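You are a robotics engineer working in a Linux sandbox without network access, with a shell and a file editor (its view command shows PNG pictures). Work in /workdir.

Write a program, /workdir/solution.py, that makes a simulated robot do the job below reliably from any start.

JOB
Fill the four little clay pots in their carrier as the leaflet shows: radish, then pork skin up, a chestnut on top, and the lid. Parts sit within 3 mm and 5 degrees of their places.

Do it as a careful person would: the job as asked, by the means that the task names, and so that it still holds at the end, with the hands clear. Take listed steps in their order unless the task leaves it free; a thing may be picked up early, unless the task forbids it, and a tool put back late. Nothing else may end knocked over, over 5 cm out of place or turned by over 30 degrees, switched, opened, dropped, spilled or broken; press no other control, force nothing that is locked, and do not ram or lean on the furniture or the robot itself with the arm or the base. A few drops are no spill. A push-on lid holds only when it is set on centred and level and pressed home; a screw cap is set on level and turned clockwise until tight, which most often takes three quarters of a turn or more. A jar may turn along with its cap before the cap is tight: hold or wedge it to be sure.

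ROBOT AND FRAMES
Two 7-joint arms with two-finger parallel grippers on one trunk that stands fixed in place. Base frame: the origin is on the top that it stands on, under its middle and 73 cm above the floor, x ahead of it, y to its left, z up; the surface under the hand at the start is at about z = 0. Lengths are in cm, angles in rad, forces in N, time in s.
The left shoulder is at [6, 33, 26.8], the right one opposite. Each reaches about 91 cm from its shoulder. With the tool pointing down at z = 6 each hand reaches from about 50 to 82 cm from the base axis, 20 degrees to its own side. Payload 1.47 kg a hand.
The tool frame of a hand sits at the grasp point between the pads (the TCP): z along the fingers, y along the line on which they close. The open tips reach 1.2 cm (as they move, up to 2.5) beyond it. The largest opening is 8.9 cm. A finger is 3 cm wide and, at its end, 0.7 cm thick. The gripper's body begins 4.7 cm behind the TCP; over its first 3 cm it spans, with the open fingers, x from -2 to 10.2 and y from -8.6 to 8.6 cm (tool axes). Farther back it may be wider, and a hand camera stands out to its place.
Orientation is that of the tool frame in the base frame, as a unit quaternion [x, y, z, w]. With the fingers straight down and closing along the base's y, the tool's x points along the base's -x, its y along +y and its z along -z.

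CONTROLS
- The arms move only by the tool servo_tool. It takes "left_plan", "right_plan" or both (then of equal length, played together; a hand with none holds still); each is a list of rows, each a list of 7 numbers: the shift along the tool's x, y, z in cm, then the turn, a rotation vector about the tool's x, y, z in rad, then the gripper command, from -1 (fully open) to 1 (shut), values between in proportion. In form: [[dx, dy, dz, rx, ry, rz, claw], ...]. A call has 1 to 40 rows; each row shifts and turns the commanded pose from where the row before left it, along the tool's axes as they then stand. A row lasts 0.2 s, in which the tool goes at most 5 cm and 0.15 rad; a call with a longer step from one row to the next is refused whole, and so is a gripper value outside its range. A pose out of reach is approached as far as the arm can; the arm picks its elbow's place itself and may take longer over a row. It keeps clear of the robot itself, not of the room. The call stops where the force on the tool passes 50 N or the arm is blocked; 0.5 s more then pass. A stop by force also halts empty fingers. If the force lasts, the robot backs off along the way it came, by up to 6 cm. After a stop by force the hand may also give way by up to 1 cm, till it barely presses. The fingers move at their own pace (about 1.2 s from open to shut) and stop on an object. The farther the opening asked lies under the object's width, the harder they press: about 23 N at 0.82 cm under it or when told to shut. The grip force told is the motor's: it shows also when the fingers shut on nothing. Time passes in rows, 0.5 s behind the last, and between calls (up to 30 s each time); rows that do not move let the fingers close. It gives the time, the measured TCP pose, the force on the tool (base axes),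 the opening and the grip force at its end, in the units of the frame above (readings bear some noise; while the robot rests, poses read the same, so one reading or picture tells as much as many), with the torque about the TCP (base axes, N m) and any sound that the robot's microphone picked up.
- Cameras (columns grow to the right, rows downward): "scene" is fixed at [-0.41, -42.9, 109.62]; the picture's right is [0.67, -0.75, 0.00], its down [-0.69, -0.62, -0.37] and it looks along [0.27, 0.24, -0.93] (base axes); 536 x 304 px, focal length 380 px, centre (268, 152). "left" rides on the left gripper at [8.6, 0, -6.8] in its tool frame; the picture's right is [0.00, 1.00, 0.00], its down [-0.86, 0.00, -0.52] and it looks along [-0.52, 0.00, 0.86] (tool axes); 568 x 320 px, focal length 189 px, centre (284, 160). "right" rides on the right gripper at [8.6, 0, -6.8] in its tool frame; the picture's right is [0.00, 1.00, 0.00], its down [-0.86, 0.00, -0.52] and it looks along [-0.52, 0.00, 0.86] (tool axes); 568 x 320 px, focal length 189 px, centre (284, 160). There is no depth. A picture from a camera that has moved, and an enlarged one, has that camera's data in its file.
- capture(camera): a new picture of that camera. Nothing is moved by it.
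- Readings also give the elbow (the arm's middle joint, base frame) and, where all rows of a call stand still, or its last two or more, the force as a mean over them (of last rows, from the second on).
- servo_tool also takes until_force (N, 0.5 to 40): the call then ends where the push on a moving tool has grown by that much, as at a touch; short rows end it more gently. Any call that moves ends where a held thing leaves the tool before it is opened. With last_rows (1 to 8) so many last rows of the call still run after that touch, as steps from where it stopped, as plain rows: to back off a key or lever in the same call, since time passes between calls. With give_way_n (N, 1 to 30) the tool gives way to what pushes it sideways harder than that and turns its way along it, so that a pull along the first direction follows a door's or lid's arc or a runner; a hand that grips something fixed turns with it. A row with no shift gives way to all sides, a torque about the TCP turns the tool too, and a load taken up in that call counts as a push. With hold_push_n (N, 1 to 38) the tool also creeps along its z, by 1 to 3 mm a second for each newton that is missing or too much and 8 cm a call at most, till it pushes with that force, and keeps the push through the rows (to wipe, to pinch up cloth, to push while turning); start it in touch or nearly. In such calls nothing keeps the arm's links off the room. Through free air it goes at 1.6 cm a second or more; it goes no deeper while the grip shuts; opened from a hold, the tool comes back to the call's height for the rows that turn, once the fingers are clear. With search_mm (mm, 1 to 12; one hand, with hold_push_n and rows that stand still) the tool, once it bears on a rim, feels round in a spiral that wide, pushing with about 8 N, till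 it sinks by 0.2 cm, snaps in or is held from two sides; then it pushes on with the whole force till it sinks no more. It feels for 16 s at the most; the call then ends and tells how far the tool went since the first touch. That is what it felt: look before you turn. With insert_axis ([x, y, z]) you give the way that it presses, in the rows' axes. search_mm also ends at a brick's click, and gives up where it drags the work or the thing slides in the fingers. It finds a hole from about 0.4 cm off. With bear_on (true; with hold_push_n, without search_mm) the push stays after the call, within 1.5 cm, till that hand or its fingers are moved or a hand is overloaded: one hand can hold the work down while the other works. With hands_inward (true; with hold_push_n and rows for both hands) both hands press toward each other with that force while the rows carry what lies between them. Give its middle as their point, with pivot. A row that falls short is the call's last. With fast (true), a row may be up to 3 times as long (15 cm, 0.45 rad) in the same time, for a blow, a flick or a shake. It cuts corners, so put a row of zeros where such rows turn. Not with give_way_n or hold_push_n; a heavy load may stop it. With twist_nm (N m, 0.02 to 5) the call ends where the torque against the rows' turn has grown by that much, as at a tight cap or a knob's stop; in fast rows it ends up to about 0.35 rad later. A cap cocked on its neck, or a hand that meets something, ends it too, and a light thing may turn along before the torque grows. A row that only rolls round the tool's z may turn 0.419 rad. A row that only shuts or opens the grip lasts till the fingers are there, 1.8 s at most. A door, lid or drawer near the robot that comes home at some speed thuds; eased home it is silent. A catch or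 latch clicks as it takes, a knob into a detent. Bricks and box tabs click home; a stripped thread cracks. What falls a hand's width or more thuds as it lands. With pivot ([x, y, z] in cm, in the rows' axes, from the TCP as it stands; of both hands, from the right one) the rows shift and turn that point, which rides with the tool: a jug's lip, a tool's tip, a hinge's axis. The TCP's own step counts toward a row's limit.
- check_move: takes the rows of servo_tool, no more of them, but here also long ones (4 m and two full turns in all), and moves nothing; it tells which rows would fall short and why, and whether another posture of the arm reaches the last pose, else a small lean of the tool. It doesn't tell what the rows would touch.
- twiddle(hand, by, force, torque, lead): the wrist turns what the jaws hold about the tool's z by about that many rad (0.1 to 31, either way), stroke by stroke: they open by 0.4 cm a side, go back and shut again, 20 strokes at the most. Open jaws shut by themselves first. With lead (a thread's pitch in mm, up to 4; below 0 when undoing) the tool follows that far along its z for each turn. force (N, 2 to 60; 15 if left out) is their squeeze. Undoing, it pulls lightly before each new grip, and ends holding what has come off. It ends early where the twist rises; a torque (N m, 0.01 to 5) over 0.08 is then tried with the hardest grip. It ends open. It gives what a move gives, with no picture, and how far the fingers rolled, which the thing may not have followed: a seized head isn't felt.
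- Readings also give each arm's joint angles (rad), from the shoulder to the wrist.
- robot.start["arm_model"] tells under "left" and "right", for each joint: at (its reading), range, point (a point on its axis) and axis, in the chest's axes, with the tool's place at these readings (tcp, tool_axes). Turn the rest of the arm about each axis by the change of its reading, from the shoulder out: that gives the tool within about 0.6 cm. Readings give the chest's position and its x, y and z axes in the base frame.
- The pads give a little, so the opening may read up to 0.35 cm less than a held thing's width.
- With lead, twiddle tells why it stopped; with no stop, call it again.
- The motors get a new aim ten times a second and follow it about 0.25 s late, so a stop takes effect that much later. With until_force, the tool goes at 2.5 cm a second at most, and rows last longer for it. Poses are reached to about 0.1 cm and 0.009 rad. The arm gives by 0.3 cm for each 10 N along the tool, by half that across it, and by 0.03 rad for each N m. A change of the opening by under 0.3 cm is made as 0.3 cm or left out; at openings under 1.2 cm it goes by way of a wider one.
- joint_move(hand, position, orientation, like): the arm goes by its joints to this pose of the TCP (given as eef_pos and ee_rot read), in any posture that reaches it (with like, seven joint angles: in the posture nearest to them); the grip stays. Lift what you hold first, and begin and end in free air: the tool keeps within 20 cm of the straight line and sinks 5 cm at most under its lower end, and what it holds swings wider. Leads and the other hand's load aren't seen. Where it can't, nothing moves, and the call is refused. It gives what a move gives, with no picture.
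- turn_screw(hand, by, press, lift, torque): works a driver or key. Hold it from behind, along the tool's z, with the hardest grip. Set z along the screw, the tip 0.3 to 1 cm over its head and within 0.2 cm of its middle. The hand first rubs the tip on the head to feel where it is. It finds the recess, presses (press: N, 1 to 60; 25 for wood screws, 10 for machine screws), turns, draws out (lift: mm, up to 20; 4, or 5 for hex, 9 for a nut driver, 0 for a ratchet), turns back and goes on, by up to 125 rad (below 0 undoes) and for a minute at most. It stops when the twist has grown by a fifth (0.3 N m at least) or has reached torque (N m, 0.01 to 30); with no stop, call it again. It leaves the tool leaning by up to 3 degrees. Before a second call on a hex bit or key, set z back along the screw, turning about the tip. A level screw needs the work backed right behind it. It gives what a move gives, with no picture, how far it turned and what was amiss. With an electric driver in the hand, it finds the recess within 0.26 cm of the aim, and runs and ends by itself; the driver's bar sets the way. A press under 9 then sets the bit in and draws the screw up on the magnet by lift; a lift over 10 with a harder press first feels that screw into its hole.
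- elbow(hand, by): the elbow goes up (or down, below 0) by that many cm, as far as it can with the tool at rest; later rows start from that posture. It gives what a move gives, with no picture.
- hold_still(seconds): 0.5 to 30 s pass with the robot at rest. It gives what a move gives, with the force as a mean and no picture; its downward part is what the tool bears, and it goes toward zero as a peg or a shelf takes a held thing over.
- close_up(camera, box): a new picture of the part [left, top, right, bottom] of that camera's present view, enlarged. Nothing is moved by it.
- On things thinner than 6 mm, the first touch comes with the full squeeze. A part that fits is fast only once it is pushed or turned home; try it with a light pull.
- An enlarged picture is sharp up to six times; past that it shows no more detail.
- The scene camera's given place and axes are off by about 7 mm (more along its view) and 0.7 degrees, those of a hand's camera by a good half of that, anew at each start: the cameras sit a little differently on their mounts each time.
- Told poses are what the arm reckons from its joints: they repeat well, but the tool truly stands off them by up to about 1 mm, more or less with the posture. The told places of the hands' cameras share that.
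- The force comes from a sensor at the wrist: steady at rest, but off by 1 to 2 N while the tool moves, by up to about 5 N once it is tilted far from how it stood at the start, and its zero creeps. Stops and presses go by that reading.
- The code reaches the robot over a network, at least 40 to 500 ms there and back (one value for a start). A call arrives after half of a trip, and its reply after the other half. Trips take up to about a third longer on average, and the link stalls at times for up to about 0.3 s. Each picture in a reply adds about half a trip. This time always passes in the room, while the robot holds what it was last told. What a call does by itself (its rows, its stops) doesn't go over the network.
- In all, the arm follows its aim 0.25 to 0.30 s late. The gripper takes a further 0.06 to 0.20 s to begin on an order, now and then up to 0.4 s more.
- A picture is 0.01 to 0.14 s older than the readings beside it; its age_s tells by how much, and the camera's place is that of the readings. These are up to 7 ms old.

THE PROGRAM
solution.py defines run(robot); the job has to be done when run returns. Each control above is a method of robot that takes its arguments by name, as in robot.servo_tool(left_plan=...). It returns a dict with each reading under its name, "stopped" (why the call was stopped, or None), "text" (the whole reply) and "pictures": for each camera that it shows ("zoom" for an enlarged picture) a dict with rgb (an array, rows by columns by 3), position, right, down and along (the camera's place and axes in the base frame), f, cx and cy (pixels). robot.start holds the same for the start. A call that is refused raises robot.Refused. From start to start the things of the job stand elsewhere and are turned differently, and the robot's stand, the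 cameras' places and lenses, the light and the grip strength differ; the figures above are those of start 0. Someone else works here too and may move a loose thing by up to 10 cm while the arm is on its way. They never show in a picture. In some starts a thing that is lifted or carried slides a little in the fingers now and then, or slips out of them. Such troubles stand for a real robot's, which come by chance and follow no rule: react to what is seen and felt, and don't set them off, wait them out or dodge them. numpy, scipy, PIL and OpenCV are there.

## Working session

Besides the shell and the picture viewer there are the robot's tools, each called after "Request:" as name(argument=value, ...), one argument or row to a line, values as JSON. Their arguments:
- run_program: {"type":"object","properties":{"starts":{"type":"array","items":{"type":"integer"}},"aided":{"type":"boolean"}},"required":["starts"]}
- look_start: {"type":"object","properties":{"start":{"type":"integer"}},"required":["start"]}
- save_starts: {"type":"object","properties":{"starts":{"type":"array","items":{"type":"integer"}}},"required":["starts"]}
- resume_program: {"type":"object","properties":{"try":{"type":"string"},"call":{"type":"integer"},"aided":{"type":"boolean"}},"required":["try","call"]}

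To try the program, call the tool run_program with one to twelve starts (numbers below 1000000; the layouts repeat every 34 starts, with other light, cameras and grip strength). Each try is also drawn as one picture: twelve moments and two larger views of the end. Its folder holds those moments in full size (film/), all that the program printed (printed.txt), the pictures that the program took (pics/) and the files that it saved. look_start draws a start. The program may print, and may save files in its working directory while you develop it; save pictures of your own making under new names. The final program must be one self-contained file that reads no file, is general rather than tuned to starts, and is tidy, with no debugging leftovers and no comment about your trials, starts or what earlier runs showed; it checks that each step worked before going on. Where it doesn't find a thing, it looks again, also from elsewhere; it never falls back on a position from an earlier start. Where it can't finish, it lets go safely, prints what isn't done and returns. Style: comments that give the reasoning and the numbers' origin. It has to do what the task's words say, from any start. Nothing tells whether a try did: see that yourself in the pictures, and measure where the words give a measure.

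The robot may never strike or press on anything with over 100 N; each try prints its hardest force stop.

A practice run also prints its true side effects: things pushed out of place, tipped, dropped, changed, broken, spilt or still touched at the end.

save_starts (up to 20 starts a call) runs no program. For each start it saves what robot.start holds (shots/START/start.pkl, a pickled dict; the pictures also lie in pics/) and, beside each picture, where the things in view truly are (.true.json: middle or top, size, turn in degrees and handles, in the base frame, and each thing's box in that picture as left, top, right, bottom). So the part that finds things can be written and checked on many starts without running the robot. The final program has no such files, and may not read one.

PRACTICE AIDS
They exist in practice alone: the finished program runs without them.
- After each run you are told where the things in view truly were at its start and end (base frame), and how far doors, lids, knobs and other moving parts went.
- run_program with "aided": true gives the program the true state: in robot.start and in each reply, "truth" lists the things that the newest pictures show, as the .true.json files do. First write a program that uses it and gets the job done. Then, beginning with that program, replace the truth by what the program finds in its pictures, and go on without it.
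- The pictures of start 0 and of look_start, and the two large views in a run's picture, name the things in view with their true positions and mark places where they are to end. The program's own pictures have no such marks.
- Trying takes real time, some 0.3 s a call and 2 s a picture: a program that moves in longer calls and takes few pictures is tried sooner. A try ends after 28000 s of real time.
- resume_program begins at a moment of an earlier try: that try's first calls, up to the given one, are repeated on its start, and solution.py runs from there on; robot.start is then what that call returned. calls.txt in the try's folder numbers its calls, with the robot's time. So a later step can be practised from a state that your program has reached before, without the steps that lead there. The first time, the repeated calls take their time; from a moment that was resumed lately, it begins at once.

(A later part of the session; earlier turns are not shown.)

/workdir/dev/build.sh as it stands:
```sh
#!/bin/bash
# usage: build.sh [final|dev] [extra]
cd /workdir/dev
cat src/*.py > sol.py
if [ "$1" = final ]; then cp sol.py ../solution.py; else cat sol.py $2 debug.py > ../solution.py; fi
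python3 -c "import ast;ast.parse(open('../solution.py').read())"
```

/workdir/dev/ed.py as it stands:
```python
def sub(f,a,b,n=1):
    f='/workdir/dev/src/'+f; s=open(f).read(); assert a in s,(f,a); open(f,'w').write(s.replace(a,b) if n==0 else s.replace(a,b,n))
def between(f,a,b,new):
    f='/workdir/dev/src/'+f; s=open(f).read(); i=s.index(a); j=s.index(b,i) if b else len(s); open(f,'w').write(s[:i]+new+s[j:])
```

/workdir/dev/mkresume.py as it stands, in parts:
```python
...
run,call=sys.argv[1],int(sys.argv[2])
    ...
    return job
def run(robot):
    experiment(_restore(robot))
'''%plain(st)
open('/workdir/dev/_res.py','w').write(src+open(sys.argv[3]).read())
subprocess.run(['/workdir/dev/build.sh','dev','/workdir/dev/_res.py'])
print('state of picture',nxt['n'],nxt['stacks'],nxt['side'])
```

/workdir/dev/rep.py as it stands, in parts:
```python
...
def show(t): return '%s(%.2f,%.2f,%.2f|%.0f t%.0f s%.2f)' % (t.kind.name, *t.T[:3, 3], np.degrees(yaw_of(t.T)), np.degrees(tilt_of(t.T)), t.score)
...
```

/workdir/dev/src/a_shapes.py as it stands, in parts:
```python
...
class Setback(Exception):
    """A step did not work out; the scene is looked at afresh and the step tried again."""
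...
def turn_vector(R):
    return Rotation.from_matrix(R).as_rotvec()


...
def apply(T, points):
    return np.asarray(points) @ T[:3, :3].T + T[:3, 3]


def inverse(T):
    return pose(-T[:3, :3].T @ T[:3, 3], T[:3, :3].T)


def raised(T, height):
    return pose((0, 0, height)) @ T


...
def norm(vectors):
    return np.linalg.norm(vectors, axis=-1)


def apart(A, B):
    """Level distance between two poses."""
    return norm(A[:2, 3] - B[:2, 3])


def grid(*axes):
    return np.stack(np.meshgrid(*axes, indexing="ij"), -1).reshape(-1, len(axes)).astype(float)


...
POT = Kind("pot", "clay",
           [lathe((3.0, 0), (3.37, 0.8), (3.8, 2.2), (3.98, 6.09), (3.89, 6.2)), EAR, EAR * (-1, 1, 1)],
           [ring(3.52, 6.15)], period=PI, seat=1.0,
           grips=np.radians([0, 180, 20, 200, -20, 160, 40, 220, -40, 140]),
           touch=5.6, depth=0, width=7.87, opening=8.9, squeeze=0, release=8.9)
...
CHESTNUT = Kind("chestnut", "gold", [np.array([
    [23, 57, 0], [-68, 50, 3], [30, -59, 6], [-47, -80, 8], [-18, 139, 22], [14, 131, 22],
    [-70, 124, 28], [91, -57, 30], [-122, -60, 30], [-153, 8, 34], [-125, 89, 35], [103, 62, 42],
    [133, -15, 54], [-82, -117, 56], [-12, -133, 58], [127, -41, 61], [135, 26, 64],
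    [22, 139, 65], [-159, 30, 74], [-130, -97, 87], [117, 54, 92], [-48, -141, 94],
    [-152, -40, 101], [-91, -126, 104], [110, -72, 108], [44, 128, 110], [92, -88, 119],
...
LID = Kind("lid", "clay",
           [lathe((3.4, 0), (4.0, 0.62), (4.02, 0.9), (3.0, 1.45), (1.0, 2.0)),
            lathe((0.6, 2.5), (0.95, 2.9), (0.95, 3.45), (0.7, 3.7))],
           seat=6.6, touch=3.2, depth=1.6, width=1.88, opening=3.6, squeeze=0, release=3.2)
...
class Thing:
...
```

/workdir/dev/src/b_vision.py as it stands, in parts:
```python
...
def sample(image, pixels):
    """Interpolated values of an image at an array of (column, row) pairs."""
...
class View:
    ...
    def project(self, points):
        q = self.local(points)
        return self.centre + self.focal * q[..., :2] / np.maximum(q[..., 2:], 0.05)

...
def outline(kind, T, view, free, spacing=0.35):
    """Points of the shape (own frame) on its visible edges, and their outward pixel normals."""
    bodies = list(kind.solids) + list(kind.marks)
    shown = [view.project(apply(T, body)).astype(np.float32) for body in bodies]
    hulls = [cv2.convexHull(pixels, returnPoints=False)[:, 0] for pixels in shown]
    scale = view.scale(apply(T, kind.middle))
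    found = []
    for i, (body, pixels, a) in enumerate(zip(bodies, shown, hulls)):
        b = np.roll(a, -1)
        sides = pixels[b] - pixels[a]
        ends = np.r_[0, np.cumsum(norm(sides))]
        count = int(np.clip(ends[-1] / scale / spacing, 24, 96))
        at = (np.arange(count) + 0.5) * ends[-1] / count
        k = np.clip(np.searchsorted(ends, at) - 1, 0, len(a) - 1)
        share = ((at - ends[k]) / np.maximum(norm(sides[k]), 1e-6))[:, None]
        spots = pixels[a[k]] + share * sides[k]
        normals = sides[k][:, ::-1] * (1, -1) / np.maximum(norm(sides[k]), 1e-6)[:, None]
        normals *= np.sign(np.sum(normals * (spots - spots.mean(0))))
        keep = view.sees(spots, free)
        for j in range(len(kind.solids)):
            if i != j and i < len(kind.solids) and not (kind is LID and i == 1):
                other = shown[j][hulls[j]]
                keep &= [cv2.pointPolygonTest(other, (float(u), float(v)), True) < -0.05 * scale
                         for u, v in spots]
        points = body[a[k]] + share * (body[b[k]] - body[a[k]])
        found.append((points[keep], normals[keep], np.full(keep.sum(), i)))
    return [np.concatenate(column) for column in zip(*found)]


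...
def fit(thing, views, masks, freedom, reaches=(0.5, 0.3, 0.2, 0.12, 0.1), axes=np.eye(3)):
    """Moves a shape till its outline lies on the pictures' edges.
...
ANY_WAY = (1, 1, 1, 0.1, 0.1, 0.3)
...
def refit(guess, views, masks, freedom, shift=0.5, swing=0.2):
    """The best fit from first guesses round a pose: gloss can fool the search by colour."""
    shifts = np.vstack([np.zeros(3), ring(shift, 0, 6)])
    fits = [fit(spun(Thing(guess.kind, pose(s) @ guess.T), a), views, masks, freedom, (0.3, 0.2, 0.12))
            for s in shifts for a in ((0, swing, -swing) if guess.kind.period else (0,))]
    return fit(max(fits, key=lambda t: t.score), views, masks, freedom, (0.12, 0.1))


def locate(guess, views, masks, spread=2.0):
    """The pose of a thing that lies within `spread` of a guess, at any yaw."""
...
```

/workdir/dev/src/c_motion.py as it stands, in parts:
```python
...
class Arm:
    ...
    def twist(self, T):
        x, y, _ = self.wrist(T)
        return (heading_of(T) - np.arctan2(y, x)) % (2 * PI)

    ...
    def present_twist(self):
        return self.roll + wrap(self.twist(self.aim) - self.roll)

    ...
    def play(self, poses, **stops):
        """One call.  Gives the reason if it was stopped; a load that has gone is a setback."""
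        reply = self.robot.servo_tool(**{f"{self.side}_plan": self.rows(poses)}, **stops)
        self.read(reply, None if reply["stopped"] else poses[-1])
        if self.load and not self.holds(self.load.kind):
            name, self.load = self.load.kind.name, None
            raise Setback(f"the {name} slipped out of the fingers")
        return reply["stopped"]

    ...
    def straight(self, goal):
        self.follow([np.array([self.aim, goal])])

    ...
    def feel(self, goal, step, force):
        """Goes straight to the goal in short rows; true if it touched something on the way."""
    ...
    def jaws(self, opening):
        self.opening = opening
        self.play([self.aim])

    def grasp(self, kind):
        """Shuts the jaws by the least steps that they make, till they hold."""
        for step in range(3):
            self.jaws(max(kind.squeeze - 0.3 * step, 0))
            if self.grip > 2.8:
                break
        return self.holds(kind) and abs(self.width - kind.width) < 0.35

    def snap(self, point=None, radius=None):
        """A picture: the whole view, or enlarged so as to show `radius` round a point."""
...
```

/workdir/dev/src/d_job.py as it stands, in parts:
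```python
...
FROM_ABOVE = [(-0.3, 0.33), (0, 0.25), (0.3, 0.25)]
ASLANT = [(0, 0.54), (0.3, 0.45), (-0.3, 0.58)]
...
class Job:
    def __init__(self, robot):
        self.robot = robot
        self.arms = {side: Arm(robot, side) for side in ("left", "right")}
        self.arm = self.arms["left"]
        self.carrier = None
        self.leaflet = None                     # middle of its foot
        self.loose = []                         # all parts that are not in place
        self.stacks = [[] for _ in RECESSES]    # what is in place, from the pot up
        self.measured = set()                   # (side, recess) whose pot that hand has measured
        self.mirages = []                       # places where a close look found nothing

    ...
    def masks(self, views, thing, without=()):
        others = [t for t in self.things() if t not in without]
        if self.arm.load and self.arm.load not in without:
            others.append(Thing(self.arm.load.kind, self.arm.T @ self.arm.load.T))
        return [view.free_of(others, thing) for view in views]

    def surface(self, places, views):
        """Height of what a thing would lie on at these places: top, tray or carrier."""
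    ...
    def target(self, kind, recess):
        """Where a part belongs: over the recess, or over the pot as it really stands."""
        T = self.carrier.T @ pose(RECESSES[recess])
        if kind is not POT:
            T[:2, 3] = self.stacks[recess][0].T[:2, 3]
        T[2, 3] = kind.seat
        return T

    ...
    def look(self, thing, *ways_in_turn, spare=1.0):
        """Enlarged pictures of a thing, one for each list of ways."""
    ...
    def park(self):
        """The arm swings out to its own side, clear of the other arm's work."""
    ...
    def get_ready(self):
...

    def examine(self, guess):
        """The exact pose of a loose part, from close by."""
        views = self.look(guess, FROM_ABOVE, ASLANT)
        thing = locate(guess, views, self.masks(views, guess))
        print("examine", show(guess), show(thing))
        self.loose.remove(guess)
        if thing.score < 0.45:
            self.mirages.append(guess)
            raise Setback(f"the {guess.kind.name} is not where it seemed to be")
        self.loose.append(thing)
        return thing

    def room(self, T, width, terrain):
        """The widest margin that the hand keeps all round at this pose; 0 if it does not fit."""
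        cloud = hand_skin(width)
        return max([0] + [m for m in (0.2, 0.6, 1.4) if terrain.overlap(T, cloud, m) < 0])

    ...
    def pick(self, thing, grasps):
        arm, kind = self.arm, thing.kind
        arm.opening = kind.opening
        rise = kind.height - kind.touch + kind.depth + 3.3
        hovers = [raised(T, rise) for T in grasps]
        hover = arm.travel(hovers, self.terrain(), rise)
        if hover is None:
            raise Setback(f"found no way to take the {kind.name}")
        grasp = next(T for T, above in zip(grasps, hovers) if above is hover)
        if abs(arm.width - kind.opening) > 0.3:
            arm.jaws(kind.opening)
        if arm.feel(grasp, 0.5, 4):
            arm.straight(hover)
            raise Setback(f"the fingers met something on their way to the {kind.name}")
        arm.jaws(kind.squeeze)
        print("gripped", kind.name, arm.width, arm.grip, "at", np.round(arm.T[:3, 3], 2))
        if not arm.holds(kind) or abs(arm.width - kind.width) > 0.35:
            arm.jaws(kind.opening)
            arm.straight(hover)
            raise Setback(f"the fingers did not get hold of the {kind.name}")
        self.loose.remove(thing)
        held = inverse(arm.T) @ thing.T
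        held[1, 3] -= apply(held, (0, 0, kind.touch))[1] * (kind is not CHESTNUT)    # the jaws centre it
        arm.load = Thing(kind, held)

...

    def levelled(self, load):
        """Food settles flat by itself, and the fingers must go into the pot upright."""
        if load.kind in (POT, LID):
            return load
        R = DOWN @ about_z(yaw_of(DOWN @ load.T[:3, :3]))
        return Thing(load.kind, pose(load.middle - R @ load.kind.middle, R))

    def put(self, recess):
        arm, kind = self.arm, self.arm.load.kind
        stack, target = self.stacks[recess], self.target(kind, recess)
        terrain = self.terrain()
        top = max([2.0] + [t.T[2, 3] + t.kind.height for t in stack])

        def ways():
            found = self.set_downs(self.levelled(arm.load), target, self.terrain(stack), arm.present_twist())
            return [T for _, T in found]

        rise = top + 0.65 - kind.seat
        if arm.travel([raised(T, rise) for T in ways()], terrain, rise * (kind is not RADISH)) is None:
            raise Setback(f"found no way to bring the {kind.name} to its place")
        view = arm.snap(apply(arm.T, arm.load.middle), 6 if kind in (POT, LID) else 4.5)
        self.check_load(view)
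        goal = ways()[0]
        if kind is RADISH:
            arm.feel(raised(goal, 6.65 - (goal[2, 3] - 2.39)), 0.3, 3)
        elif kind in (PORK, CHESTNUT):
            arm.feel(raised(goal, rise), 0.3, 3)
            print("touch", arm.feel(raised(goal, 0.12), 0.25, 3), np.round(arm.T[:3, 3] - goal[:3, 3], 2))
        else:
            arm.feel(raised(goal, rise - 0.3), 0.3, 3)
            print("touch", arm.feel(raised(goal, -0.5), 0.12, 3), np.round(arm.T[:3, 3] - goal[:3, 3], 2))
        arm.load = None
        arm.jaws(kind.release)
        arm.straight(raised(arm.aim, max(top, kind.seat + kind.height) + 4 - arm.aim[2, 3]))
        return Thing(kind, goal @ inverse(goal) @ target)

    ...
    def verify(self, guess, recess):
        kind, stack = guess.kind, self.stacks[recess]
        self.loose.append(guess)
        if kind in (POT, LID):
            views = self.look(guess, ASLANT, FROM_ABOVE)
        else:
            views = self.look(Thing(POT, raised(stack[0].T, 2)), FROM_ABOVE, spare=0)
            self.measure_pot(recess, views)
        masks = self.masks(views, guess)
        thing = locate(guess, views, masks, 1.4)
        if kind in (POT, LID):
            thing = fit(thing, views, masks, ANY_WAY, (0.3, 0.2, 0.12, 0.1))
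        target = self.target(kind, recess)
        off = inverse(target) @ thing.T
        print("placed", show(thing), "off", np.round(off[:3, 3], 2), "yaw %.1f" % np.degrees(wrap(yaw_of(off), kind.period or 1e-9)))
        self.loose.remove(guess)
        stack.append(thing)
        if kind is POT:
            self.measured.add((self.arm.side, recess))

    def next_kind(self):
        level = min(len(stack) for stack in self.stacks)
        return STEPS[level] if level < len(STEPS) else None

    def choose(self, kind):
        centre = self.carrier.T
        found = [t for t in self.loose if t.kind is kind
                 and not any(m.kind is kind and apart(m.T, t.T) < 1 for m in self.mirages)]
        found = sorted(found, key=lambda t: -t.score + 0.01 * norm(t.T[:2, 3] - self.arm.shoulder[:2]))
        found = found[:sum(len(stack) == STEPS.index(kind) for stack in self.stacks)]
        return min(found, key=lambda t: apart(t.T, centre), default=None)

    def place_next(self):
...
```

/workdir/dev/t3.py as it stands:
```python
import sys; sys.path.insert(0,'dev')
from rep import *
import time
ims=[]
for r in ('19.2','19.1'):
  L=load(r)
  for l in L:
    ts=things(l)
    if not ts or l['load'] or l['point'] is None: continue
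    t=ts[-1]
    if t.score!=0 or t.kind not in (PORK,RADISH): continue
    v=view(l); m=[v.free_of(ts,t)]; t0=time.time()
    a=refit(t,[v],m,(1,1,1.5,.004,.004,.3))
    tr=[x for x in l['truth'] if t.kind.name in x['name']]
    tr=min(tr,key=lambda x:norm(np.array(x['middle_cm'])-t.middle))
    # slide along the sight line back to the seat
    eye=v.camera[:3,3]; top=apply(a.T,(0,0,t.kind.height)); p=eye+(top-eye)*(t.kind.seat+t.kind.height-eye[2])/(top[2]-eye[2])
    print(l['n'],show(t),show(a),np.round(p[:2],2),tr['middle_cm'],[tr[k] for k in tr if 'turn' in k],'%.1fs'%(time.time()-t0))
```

```bash
cd /workdir && sed -i "s/middle_cm/centre/g; s/'turn' in k/'yaw' in k/" dev/t3.py; python3 dev/t3.py
```

```text
194 radish(25.23,-25.52,1.60|-95 t0 s0.00) radish(25.35,-25.41,0.08|-93 t0 s1.00) [ 25.33 -25.43] [25.2, -25.5, 2.4] [-123.0] 0.0s
217 radish(26.09,-15.25,1.60|-95 t0 s0.00) radish(26.06,-15.15,0.06|-96 t0 s1.00) [ 26.05 -15.17] [25.2, -25.5, 2.4] [-123.0] 0.0s
240 radish(35.42,-26.54,1.60|-95 t0 s0.00) radish(35.50,-26.52,0.09|-94 t0 s1.00) [ 35.49 -26.54] [35.4, -26.6, 2.4] [-121.0] 0.0s
264 radish(36.46,-16.47,1.60|-95 t0 s0.00) radish(36.49,-16.38,0.08|-93 t0 s1.00) [ 36.48 -16.4 ] [36.4, -16.4, 2.4] [-121.0] 0.0s
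295 pork(25.17,-25.57,3.10|-95 t0 s0.00) pork(24.99,-25.67,2.92|-94 t0 s0.90) [ 25.   -25.68] [25.0, -25.6, 4.4] [-95.0] 0.1s
323 pork(26.03,-15.30,3.10|-95 t0 s0.00) pork(25.88,-15.50,2.95|-94 t0 s0.90) [ 25.88 -15.5 ] [25.9, -15.5, 4.4] [-95.0] 0.1s
350 pork(36.39,-16.43,3.10|-95 t0 s0.00) pork(36.30,-16.68,2.98|-94 t0 s0.88) [ 36.3  -16.68] [36.3, -16.6, 4.4] [-95.0] 0.1s
377 pork(35.36,-26.55,3.10|-95 t0 s0.00) pork(35.46,-26.61,2.98|-94 t0 s0.89) [ 35.46 -26.61] [36.3, -16.6, 4.4] [-95.0] 0.1s
193 radish(22.83,-14.70,1.60|-93 t0 s0.00) radish(22.76,-14.72,0.03|-93 t0 s1.00) [ 22.75 -14.74] [48.0, 8.9, 1.3] [-90.0] 0.0s
216 radish(33.07,-15.08,1.60|-93 t0 s0.00) radish(33.07,-15.13,0.03|-93 t0 s1.00) [ 33.06 -15.15] [33.1, -15.0, 2.4] [-123.0] 0.0s
239 radish(23.26,-4.06,1.60|-93 t0 s0.00) radish(23.28,-4.08,0.04|-94 t0 s1.00) [23.26 -4.1 ] [23.3, -4.0, 2.4] [-136.0] 0.0s
262 radish(33.60,-4.59,1.60|-93 t0 s0.00) radish(33.60,-4.61,0.07|-93 t0 s1.00) [33.59 -4.64] [33.7, -4.5, 2.4] [-128.0] 0.0s
293 pork(23.26,-4.02,3.10|-93 t0 s0.00) pork(23.11,-4.29,3.09|-92 t0 s0.90) [23.11 -4.29] [23.2, -4.3, 4.4] [-93.0] 0.1s
322 pork(22.83,-14.58,3.10|-93 t0 s0.00) pork(22.89,-14.80,2.99|-92 t0 s0.89) [ 22.89 -14.8 ] [22.9, -14.8, 4.4] [-93.0] 0.1s
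349 pork(33.60,-4.53,3.10|-93 t0 s0.00) pork(33.57,-4.79,3.03|-92 t0 s0.87) [33.57 -4.79] [23.2, -4.3, 4.4] [-93.0] 0.1s
394 pork(33.09,-14.98,3.10|-93 t0 s0.00) pork(32.92,-15.29,2.94|-92 t0 s0.83) [ 32.93 -15.29] [33.0, -15.3, 4.4] [-93.0] 0.1s
```

```bash
cd /workdir && cat > /tmp/e2.py <<'E'
from ed import *
f='d_job.py'
sub(f,'''        if kind is not POT:
            T[:2, 3] = self.stacks[recess][0].T[:2, 3]
''','''        if kind is not POT:
            T[:2, 3] += (self.stacks[recess][0].T - T)[:2, 3] * (1 if kind is LID else 0.6)
''')
sub(f,'''        self.mirages = []  ''','''        self.closest = []                       # the last close pictures of a loose part
        self.mirages = []  ''')
between(f,'    def examine(self','    def room(self','''    def examine(self, guess):
        """The exact pose of a loose part, from close by."""
        self.closest = views = self.look(guess, FROM_ABOVE, ASLANT, spare=2.2 if guess.kind is CHESTNUT else 1)
        thing = locate(guess, views, self.masks(views, guess))
        print("examine", show(guess), show(thing))
        self.loose.remove(guess)
        if thing.score < 0.55:
            self.mirages.append(guess)
            raise Setback(f"the {guess.kind.name} is not where it seemed to be")
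        floor = self.surface(thing.T[None, :3, 3], views)[0]
        if abs(thing.T[2, 3] - floor) < 0.25:
            thing.T[2, 3] = floor
        self.loose.append(thing)
        return thing

''')
sub(f,'''                    cost = 0.3 * abs(arm.twist(T) - arm.present_twist()) + 0.3 / room + skew \\
''','''                    if kind is CHESTNUT:    # the tips go below the tray's rim: best along the tray
                        corners = apply(T, grid((-2, 2), (-3.3, 3.3), (2,)))
                        skew = -3 * np.mean([sample(view.colours["tray"], view.project(corners))
                                             for view in self.closest])
                    cost = 0.3 * abs(arm.twist(T) - arm.present_twist()) + 0.3 / room + skew \\
''')
between(f,'        if arm.feel(grasp, 0.5, 4):','    def levelled(','''        if arm.feel(grasp, 0.5, 3):
            print("touch at pick", np.round(arm.T[:3, 3] - grasp[:3, 3], 2))
            if arm.T[2, 3] > grasp[2, 3] + 0.45:
                arm.straight(hover)
                raise Setback(f"the fingers met something on their way to the {kind.name}")
            arm.straight(raised(grasp, arm.T[2, 3] + 0.12 - grasp[2, 3]))     # a tray's rim
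        taken = arm.grasp(kind)
        print("gripped", kind.name, arm.width, arm.grip, "at", np.round(arm.T[:3, 3], 2))
        if taken:
            held = inverse(arm.T) @ thing.T
            held[1, 3] -= apply(held, (0, 0, kind.touch))[1] * (kind is not CHESTNUT)    # the jaws centre it
            load = Thing(kind, held)
            self.first_sight = self.see_load(load)[0]
            taken = self.first_sight.score > 0.3 and norm(self.first_sight.middle - load.middle) < 0.6
        if not taken:
            arm.jaws(kind.opening)
            arm.straight(hover)
            raise Setback(f"the fingers did not get hold of the {kind.name}")
        self.loose.remove(thing)
        arm.load = load

    def see_load(self, load):
        """How the load seems to sit in the fingers: it can slide along the pads and swing."""
        arm = self.arm
        view = arm.snap(apply(arm.T, load.middle), 6 if load.kind in (POT, LID) else 4.5)
        freedom = (0.5, 0.03, 0.5, 0.01, 0.15, 0.05 if load.kind in (POT, CHESTNUT) else 0.01)
        seen = fit(Thing(load.kind, arm.T @ load.T), [view], [view.free], freedom,
                   (0.3, 0.2, 0.12, 0.1), arm.T[:3, :3])
        seen.T = inverse(arm.T) @ seen.T
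        print("held", load.kind.name, "shift", np.round(seen.middle - load.middle, 2),
              "turn", np.round(np.degrees(turn_vector(seen.T[:3, :3] @ load.T[:3, :3].T)), 1), "score %.2f" % seen.score)
        return seen, view

    def check_load(self):
        """One picture tells the distance badly, so only a clear change since the grip counts."""
        arm, first = self.arm, self.first_sight
        seen, view = self.see_load(first)
        change = seen.T @ inverse(first.T)
        if seen.score > 0.3 and (norm(seen.middle - first.middle) > 0.25
                                 or norm(turn_vector(change[:3, :3])) > 0.04):
            print("SLID")
            arm.load, self.first_sight = Thing(seen.kind, change @ arm.load.T), seen
        return view

''')
sub(f,'''        view = arm.snap(apply(arm.T, arm.load.middle), 6 if kind in (POT, LID) else 4.5)
        self.check_load(view)
''','''        self.check_load()
''')
sub(f,"return Thing(kind, goal @ inverse(goal) @ target)","return Thing(kind, target)")
between(f,'        masks = self.masks(views, guess)\n        thing = locate(guess, views, masks, 1.4)','        target = self.target(kind, recess)\n        off','''        masks = self.masks(views, guess)
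        if kind in (POT, LID):
            thing = refit(guess, views, masks, ANY_WAY)
        else:
            thing = refit(guess, views, masks, (1, 1, 1.5, 0.004, 0.004, 0.3))
            print("raw", show(thing))
            eye, top = views[0].camera[:3, 3], apply(thing.T, (0, 0, kind.height))
            thing.T[:3, 3] += (top - eye) * (kind.seat - thing.T[2, 3]) / (top - eye)[2]
''')
sub(f,'''        found = sorted(found, key=lambda t: -t.score + 0.01 * norm(t.T[:2, 3] - self.arm.shoulder[:2]))
''','''        # Look-alikes lie far out; food is most likely on a tray, the rest is not.
        found = sorted(found, key=lambda t: -t.score + 0.004 * apart(t.T, centre)
                       - 0.3 * ((0.2 < t.T[2, 3] < 0.8) != (kind in (POT, LID))))
''')
between(f,'def run(robot)',None,'''def run(robot):
    job = Job(robot)
    job.get_ready()
    setbacks = 0
    while job.next_kind() and setbacks < 5:
        try:
            print("==", job.next_kind().name, robot.n, robot.time)
            job.place_next()
        except Setback as setback:
            print("SETBACK", robot.n, setback)
            setbacks += 1
            if job.arm.load:
                break
    job.park()
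    print("done", [len(s) for s in job.stacks], "setbacks", setbacks, "time", robot.time)
''')
E
PYTHONPATH=dev python3 /tmp/e2.py && cat > dev/exp_go.py <<'E'
def experiment(job):
    robot = job.robot; setbacks = 0
    while job.next_kind() and setbacks < 4:
        try:
            print("==", job.next_kind().name, robot.n, robot.time)
            job.place_next()
        except Setback as setback:
            print("SETBACK", robot.n, setback)
            setbacks += 1
            if job.arm.load: break
    job.park()
    print("done", [len(s) for s in job.stacks], "setbacks", setbacks, "time", robot.time)
E
dev/build.sh dev; python3 dev/mkresume.py 19.2 377 dev/exp_go.py
```

```text
state of picture 380 [3, 3, 3, 3] right
```

Request:
resume_program(
  try="019_start2",
  call=377,
  aided=true,
)

```text
start 2: the program ran to its end; ended at 815 s after 255 calls; force stops 0; side effects: none; picture: runs/021_start2/film.png
truly, at the start (base frame, cm): bamboo carrier middle [30.8, -21.0, 1.0], turned -95.0 degrees; little clay pot middle [18.8, -1.4, 3.1], turned 20.0 degrees; radish round middle [48.0, 13.3, 1.3], turned -90.0 degrees; braised pork square middle [49.3, -19.6, 1.8], turned -86.0 degrees; glazed chestnut middle [25.9, -59.6, 1.4], turned -90.0 degrees; little clay lid middle [21.5, -41.3, 1.9], turned -95.0 degrees; little clay pot middle [12.5, 16.5, 3.1], turned 138.0 degrees; radish round middle [48.0, 6.1, 1.3], turned -90.0 degrees; braised pork square middle [49.3, -26.2, 1.8], turned -96.0 degrees; glazed chestnut middle [31.9, -59.7, 1.4], turned -40.0 degrees; little clay lid middle [34.8, -69.2, 1.9], turned -16.0 degrees; little clay pot middle [33.6, -2.3, 3.1], turned -6.0 degrees; radish round middle [48.0,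 -1.1, 1.3], turned -90.0 degrees; braised pork square middle [49.3, -32.8, 1.8], turned -88.0 degrees; glazed chestnut middle [37.8, -59.6, 1.4], turned 10.0 degrees; little clay lid middle [36.5, -38.4, 1.9], turned -89.0 degrees
truly, at the end (base frame, cm): bamboo carrier middle [30.8, -21.0, 1.0], turned -95.0 degrees; little clay pot middle [35.4, -26.6, 4.1], turned 85.0 degrees; little clay lid middle [35.3, -26.5, 8.5], turned -60.0 degrees; little clay pot middle [26.0, -15.3, 4.1], turned 85.0 degrees; little clay lid middle [25.1, -25.5, 8.5], turned 55.0 degrees; little clay pot middle [25.1, -25.6, 4.1], turned -89.0 degrees; little clay lid middle [26.0, -15.3, 8.5], turned -37.0 degrees; little clay pot middle [36.4, -16.4, 4.1], turned 85.0 degrees; little clay lid middle [36.4, -16.4, 8.5], turned 55.0 degrees; drip pan middle [28.3, 47.5, 0.9], turned -90.0 degrees; chestnut dish middle [34.8, -59.5, 0.6], turned -90.0 degrees; red cake box inner wall middle [20.3, -82.2, 0.2], turned to 0.0 degrees (shut 90.0, open 0.0); knob collar middle [23.3, 34.5, 0.4], turned -90.0 degrees; red cake box wall top middle [20.3, -84.9, 0.2], turned to -0.0 degrees (shut 90.0, open 0.0); timer knob middle [31.3, 34.5, 1.4], turned -90.0 degrees; red cake box right front ear middle [10.2, -87.6, 0.2], turned to -0.0 degrees (shut 90.0, open 0.0)
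truly, parts that move: red cake box inner wall turns from 90 (shut) to 0 (open) degrees: 0 at the start, 0 to 0 on the way, 0 at the end; red cake box wall top turns from 90 (shut) to 0 (open) degrees: -0 at the start, -0 to -0 on the way, -0 at the end; red cake box right front ear turns from 90 (shut) to 0 (open) degrees: -0 at the start, -0 to -0 on the way, -0 at the end
done [5, 5, 5, 5] setbacks 1 time 814.6 | real 449 s
```

```bash
cd /workdir && cut -c1-200 runs/021_start2/log.txt; cat > dev/tr.py <<'E'
# truth of job parts at each picture where it changed
import sys; sys.path.insert(0,'/workdir/dev')
from rep import *
L=load(sys.argv[1]); lo=int(sys.argv[2]) if len(sys.argv)>2 else 0; hi=int(sys.argv[3]) if len(sys.argv)>3 else 1e9
seen=set()
N={'little clay pot':'pot','radish round':'radish','braised pork square':'pork','glazed chestnut':'nut','little clay lid':'lid','bamboo carrier':'carrier'}
for l in L:
    out=[]
    for x in l['truth'] or []:
        key=(x['name'],tuple(x['centre']),x['yaw'],x['tilt'])
        if key not in seen and (x['name'] in N or 'dish' in x['name'] or 'tray' in x['name']):
            seen.add(key); out.append('%s(%g,%g,%g|%g t%g)'%(N.get(x['name'],x['name']),*x['centre'],x['yaw'],x['tilt']))
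    if out and lo<=l['n']<=hi: print(l['n'],'*' if l['load'] else '',*out)
E
python3 dev/tr.py 21.2 390
```

```text
== chestnut 378 0
pot pot(36.33,-16.45,1.10|-95 t0 s0.89) pot(36.38,-16.41,1.10|-95 t0 s0.92)
examine chestnut(26.00,-59.56,0.48|-95 t0 s0.88) chestnut(25.93,-59.71,0.46|-91 t0 s0.85)
gripped chestnut 2.6 6.4 at [ 26.   -59.72   3.26]
held chestnut shift [ 0.03 -0.    0.01] turn [0.  0.2 0. ] score 0.38
held chestnut shift [ 0.04 -0.    0.04] turn [ 0.   0.4 -0. ] score 0.41
touch False [ 0.05 -0.01  0.09]
pot pot(36.38,-16.41,1.10|-95 t0 s0.89) pot(36.34,-16.42,1.08|-95 t0 s0.92)
raw chestnut(36.44,-16.35,5.85|-96 t0 s0.73)
placed chestnut(36.44,-16.34,5.70|-96 t0 s0.73) off [-0.04  0.06  0.  ] yaw -1.4
== chestnut 407 524.5
pot pot(25.97,-15.32,1.10|-95 t0 s0.88) pot(25.97,-15.31,1.10|-95 t0 s0.93)
examine chestnut(31.50,-60.06,0.48|-95 t0 s0.80) chestnut(31.94,-59.75,0.50|-40 t0 s0.83)
gripped chestnut 2.6 3.6 at [ 31.95 -59.77   3.26]
held chestnut shift [ 0.08  0.   -0.07] turn [-0.  -1.1  0.1] score 0.32
held chestnut shift [ 0.03  0.   -0.03] turn [-0.  -0.5  0.2] score 0.36
touch False [-0.02  0.04  0.07]
pot pot(25.97,-15.31,1.10|-95 t0 s0.88) pot(25.96,-15.35,1.09|-95 t0 s0.95)
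raw chestnut(26.08,-15.44,5.83|-97 t0 s0.75)
placed chestnut(26.08,-15.44,5.70|-97 t0 s0.75) off [0.07 0.08 0.  ] yaw -1.9
== chestnut 437 574.4
pot pot(25.06,-25.58,1.08|91 t0 s0.87) pot(25.06,-25.57,1.08|91 t0 s0.96)
examine chestnut(37.50,-60.06,0.48|-95 t0 s0.83) chestnut(37.87,-59.59,0.53|11 t0 s0.92)
gripped chestnut 2.84 9.2 at [ 37.86 -59.6    3.26]
held chestnut shift [ 0.03  0.   -0.04] turn [-0.  -1.6 -0. ] score 0.42
held chestnut shift [-0.06  0.    0.1 ] turn [ 0.   1.2 -0.1] score 0.40
touch False [-0.01 -0.06  0.07]
   pic 467 elbow [-20. -39.  40.]
pot pot(25.06,-25.57,1.08|91 t0 s0.87) pot(25.05,-25.58,1.11|91 t0 s0.93)
raw chestnut(25.13,-25.78,6.03|-95 t0 s0.74)
placed chestnut(25.13,-25.78,5.70|-95 t0 s0.74) off [0.12 0.06 0.  ] yaw -0.2
== chestnut 467 613.7
pot pot(35.32,-26.57,1.09|85 t0 s0.85) pot(35.35,-26.59,1.10|85 t0 s0.92)
examine chestnut(43.50,-59.56,0.48|-95 t0 s0.85) chestnut(43.70,-59.40,0.46|61 t0 s0.89)
gripped chestnut 2.6 4.8 at [ 43.62 -59.38   3.32]
held chestnut shift [ 0.    0.   -0.01] turn [-0.   0.3  0.2] score 0.32
held chestnut shift [0.03 0.   0.02] turn [ 0.  -0.3  0.1] score 0.28
touch False [0.01 0.   0.06]
pot pot(35.35,-26.59,1.10|85 t0 s0.85) pot(35.33,-26.58,1.09|85 t0 s0.96)
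raw chestnut(35.41,-26.64,5.95|-93 t0 s0.72)
placed chestnut(35.41,-26.64,5.70|-93 t0 s0.72) off [0.03 0.01 0.  ] yaw 2.2
== lid 498 657.3
examine lid(36.50,-38.56,0.00|-95 t0 s0.88) lid(36.51,-38.47,0.03|-95 t0 s0.86)
gripped lid 1.88 27.7 at [ 36.52 -38.46   4.83]
held lid shift [-0.01 -0.03 -0.07] turn [ 0.1 -0.  -0. ] score 0.85
held lid shift [ 0.03 -0.01  0.02] turn [ 0.  -1.2  0. ] score 0.81
touch True [ 0.08 -0.01 -0.02]
placed lid(25.99,-15.36,6.61|-97 t1 s0.82) off [0.01 0.03 0.01] yaw -0.0
== lid 527 689.4
examine lid(21.00,-41.56,0.00|-95 t0 s0.77) lid(21.44,-41.30,0.06|-93 t0 s0.84)
gripped lid 1.88 27.4 at [ 21.84 -40.98   4.67]
held lid shift [-0.14  0.01  0.01] turn [ 0.  -1.3 -0. ] score 0.72
SETBACK 544 the lid slipped out of the fingers
== lid 544 708.7
examine lid(45.00,-49.06,0.00|-95 t0 s0.65) lid(45.24,-48.84,0.04|-88 t0 s0.84)
gripped lid 1.88 28.2 at [ 45.26 -48.86   4.8 ]
held lid shift [-0.04  0.   -0.06] turn [ 0.  -0.3  0. ] score 0.85
held lid shift [-0.   -0.01  0.06] turn [ 0.1 -2.  -0. ] score 0.77
touch True [ 0.03 -0.    0.01]
placed lid(36.35,-16.41,6.62|-94 t1 s0.84) off [-0.01  0.01  0.02] yaw -0.0
== lid 573 742.7
examine lid(25.00,-39.06,0.00|-95 t0 s0.84) lid(24.87,-38.96,0.02|-96 t0 s0.82)
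gripped lid 1.88 27.6 at [ 24.83 -39.4    4.75]
held lid shift [-0.02 -0.01 -0.02] turn [ 0.1 -0.6  0. ] score 0.94
held lid shift [ 0.01 -0.02 -0.01] turn [ 0.1 -0.2  0. ] score 0.80
touch True [ 0.02  0.02 -0.02]
placed lid(35.33,-26.57,6.62|-98 t0 s0.89) off [-0.01 -0.    0.02] yaw -0.0
== lid 601 775.4
examine lid(35.00,-69.06,0.00|-95 t0 s0.66) lid(34.77,-69.23,0.01|-96 t0 s0.91)
gripped lid 1.88 28.0 at [ 34.72 -69.23   4.84]
held lid shift [-0.01 -0.02 -0.06] turn [0.1 0.1 0. ] score 0.88
held lid shift [ 0.04 -0.03 -0.01] turn [ 0.1 -0.2 -0. ] score 0.71
touch True [ 0.12 -0.02  0.  ]
placed lid(25.09,-25.60,6.66|-96 t0 s0.80) off [0.01 0.05 0.06] yaw -0.0
done [5, 5, 5, 5] setbacks 1 time 814.6
real {'check_move': 27, 'servo_tool': 350, 'capture': 8, 'close_up': 45, 'elbow': 7} cpu 13
pictures 61 logged 60
399 * nut(36.5,-16.3,8.9|-93 t4)
407  nut(36.4,-16.3,6.6|-93 t6)
426  nut(32,-59.7,1.4|-38 t5)
429 * nut(26.1,-15.4,8.8|-93 t6)
437  nut(26.1,-15.3,6.6|-93 t6)
456  nut(37.9,-59.6,1.4|10 t5)
459 * nut(25.1,-25.6,9|-96 t5)
467  nut(25.2,-25.7,6.6|-97 t6)
486  nut(43.7,-59.5,1.4|60 t5)
516 * lid(26,-15.3,10.3|-38 t0)
524  lid(26,-15.3,8.5|-37 t0)
542  lid(21.5,-41.2,1.9|-95 t0)
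547  lid(24.9,-38.9,1.9|-90 t0)
576  nut(35.4,-26.6,6.6|-95 t6) lid(36.4,-16.4,8.5|55 t0)
590 * lid(35.4,-26.5,10.3|-60 t0)
598  lid(35.3,-26.5,8.5|-60 t0)
615  lid(34.7,-69.2,1.9|-16 t0)
618 * lid(25,-25.5,10.3|55 t0)
626  lid(25.1,-25.5,8.5|55 t0)
```

```bash
cd /workdir && cat > /tmp/e3.py <<'E'
from ed import *
sub('b_vision.py','spacing, 24, 96))','spacing, 54, 96))')
sub('c_motion.py','''            name, self.load = self.load.kind.name, None
''','''            print("slip at", np.round(apply(self.T, self.load.middle), 1), self.width, self.grip, len(poses), np.round(poses[-1][:3, 3], 1), reply["text"][:100].replace("\\n", " "))
            name, self.load = self.load.kind.name, None
''')
sub('d_job.py','self.first_sight.score > 0.3 and','self.first_sight.score > 0.2 and')
sub('d_job.py','setbacks < 5','setbacks < 7')
E
PYTHONPATH=dev python3 /tmp/e3.py && dev/build.sh dev
```

```text
(no output)
```

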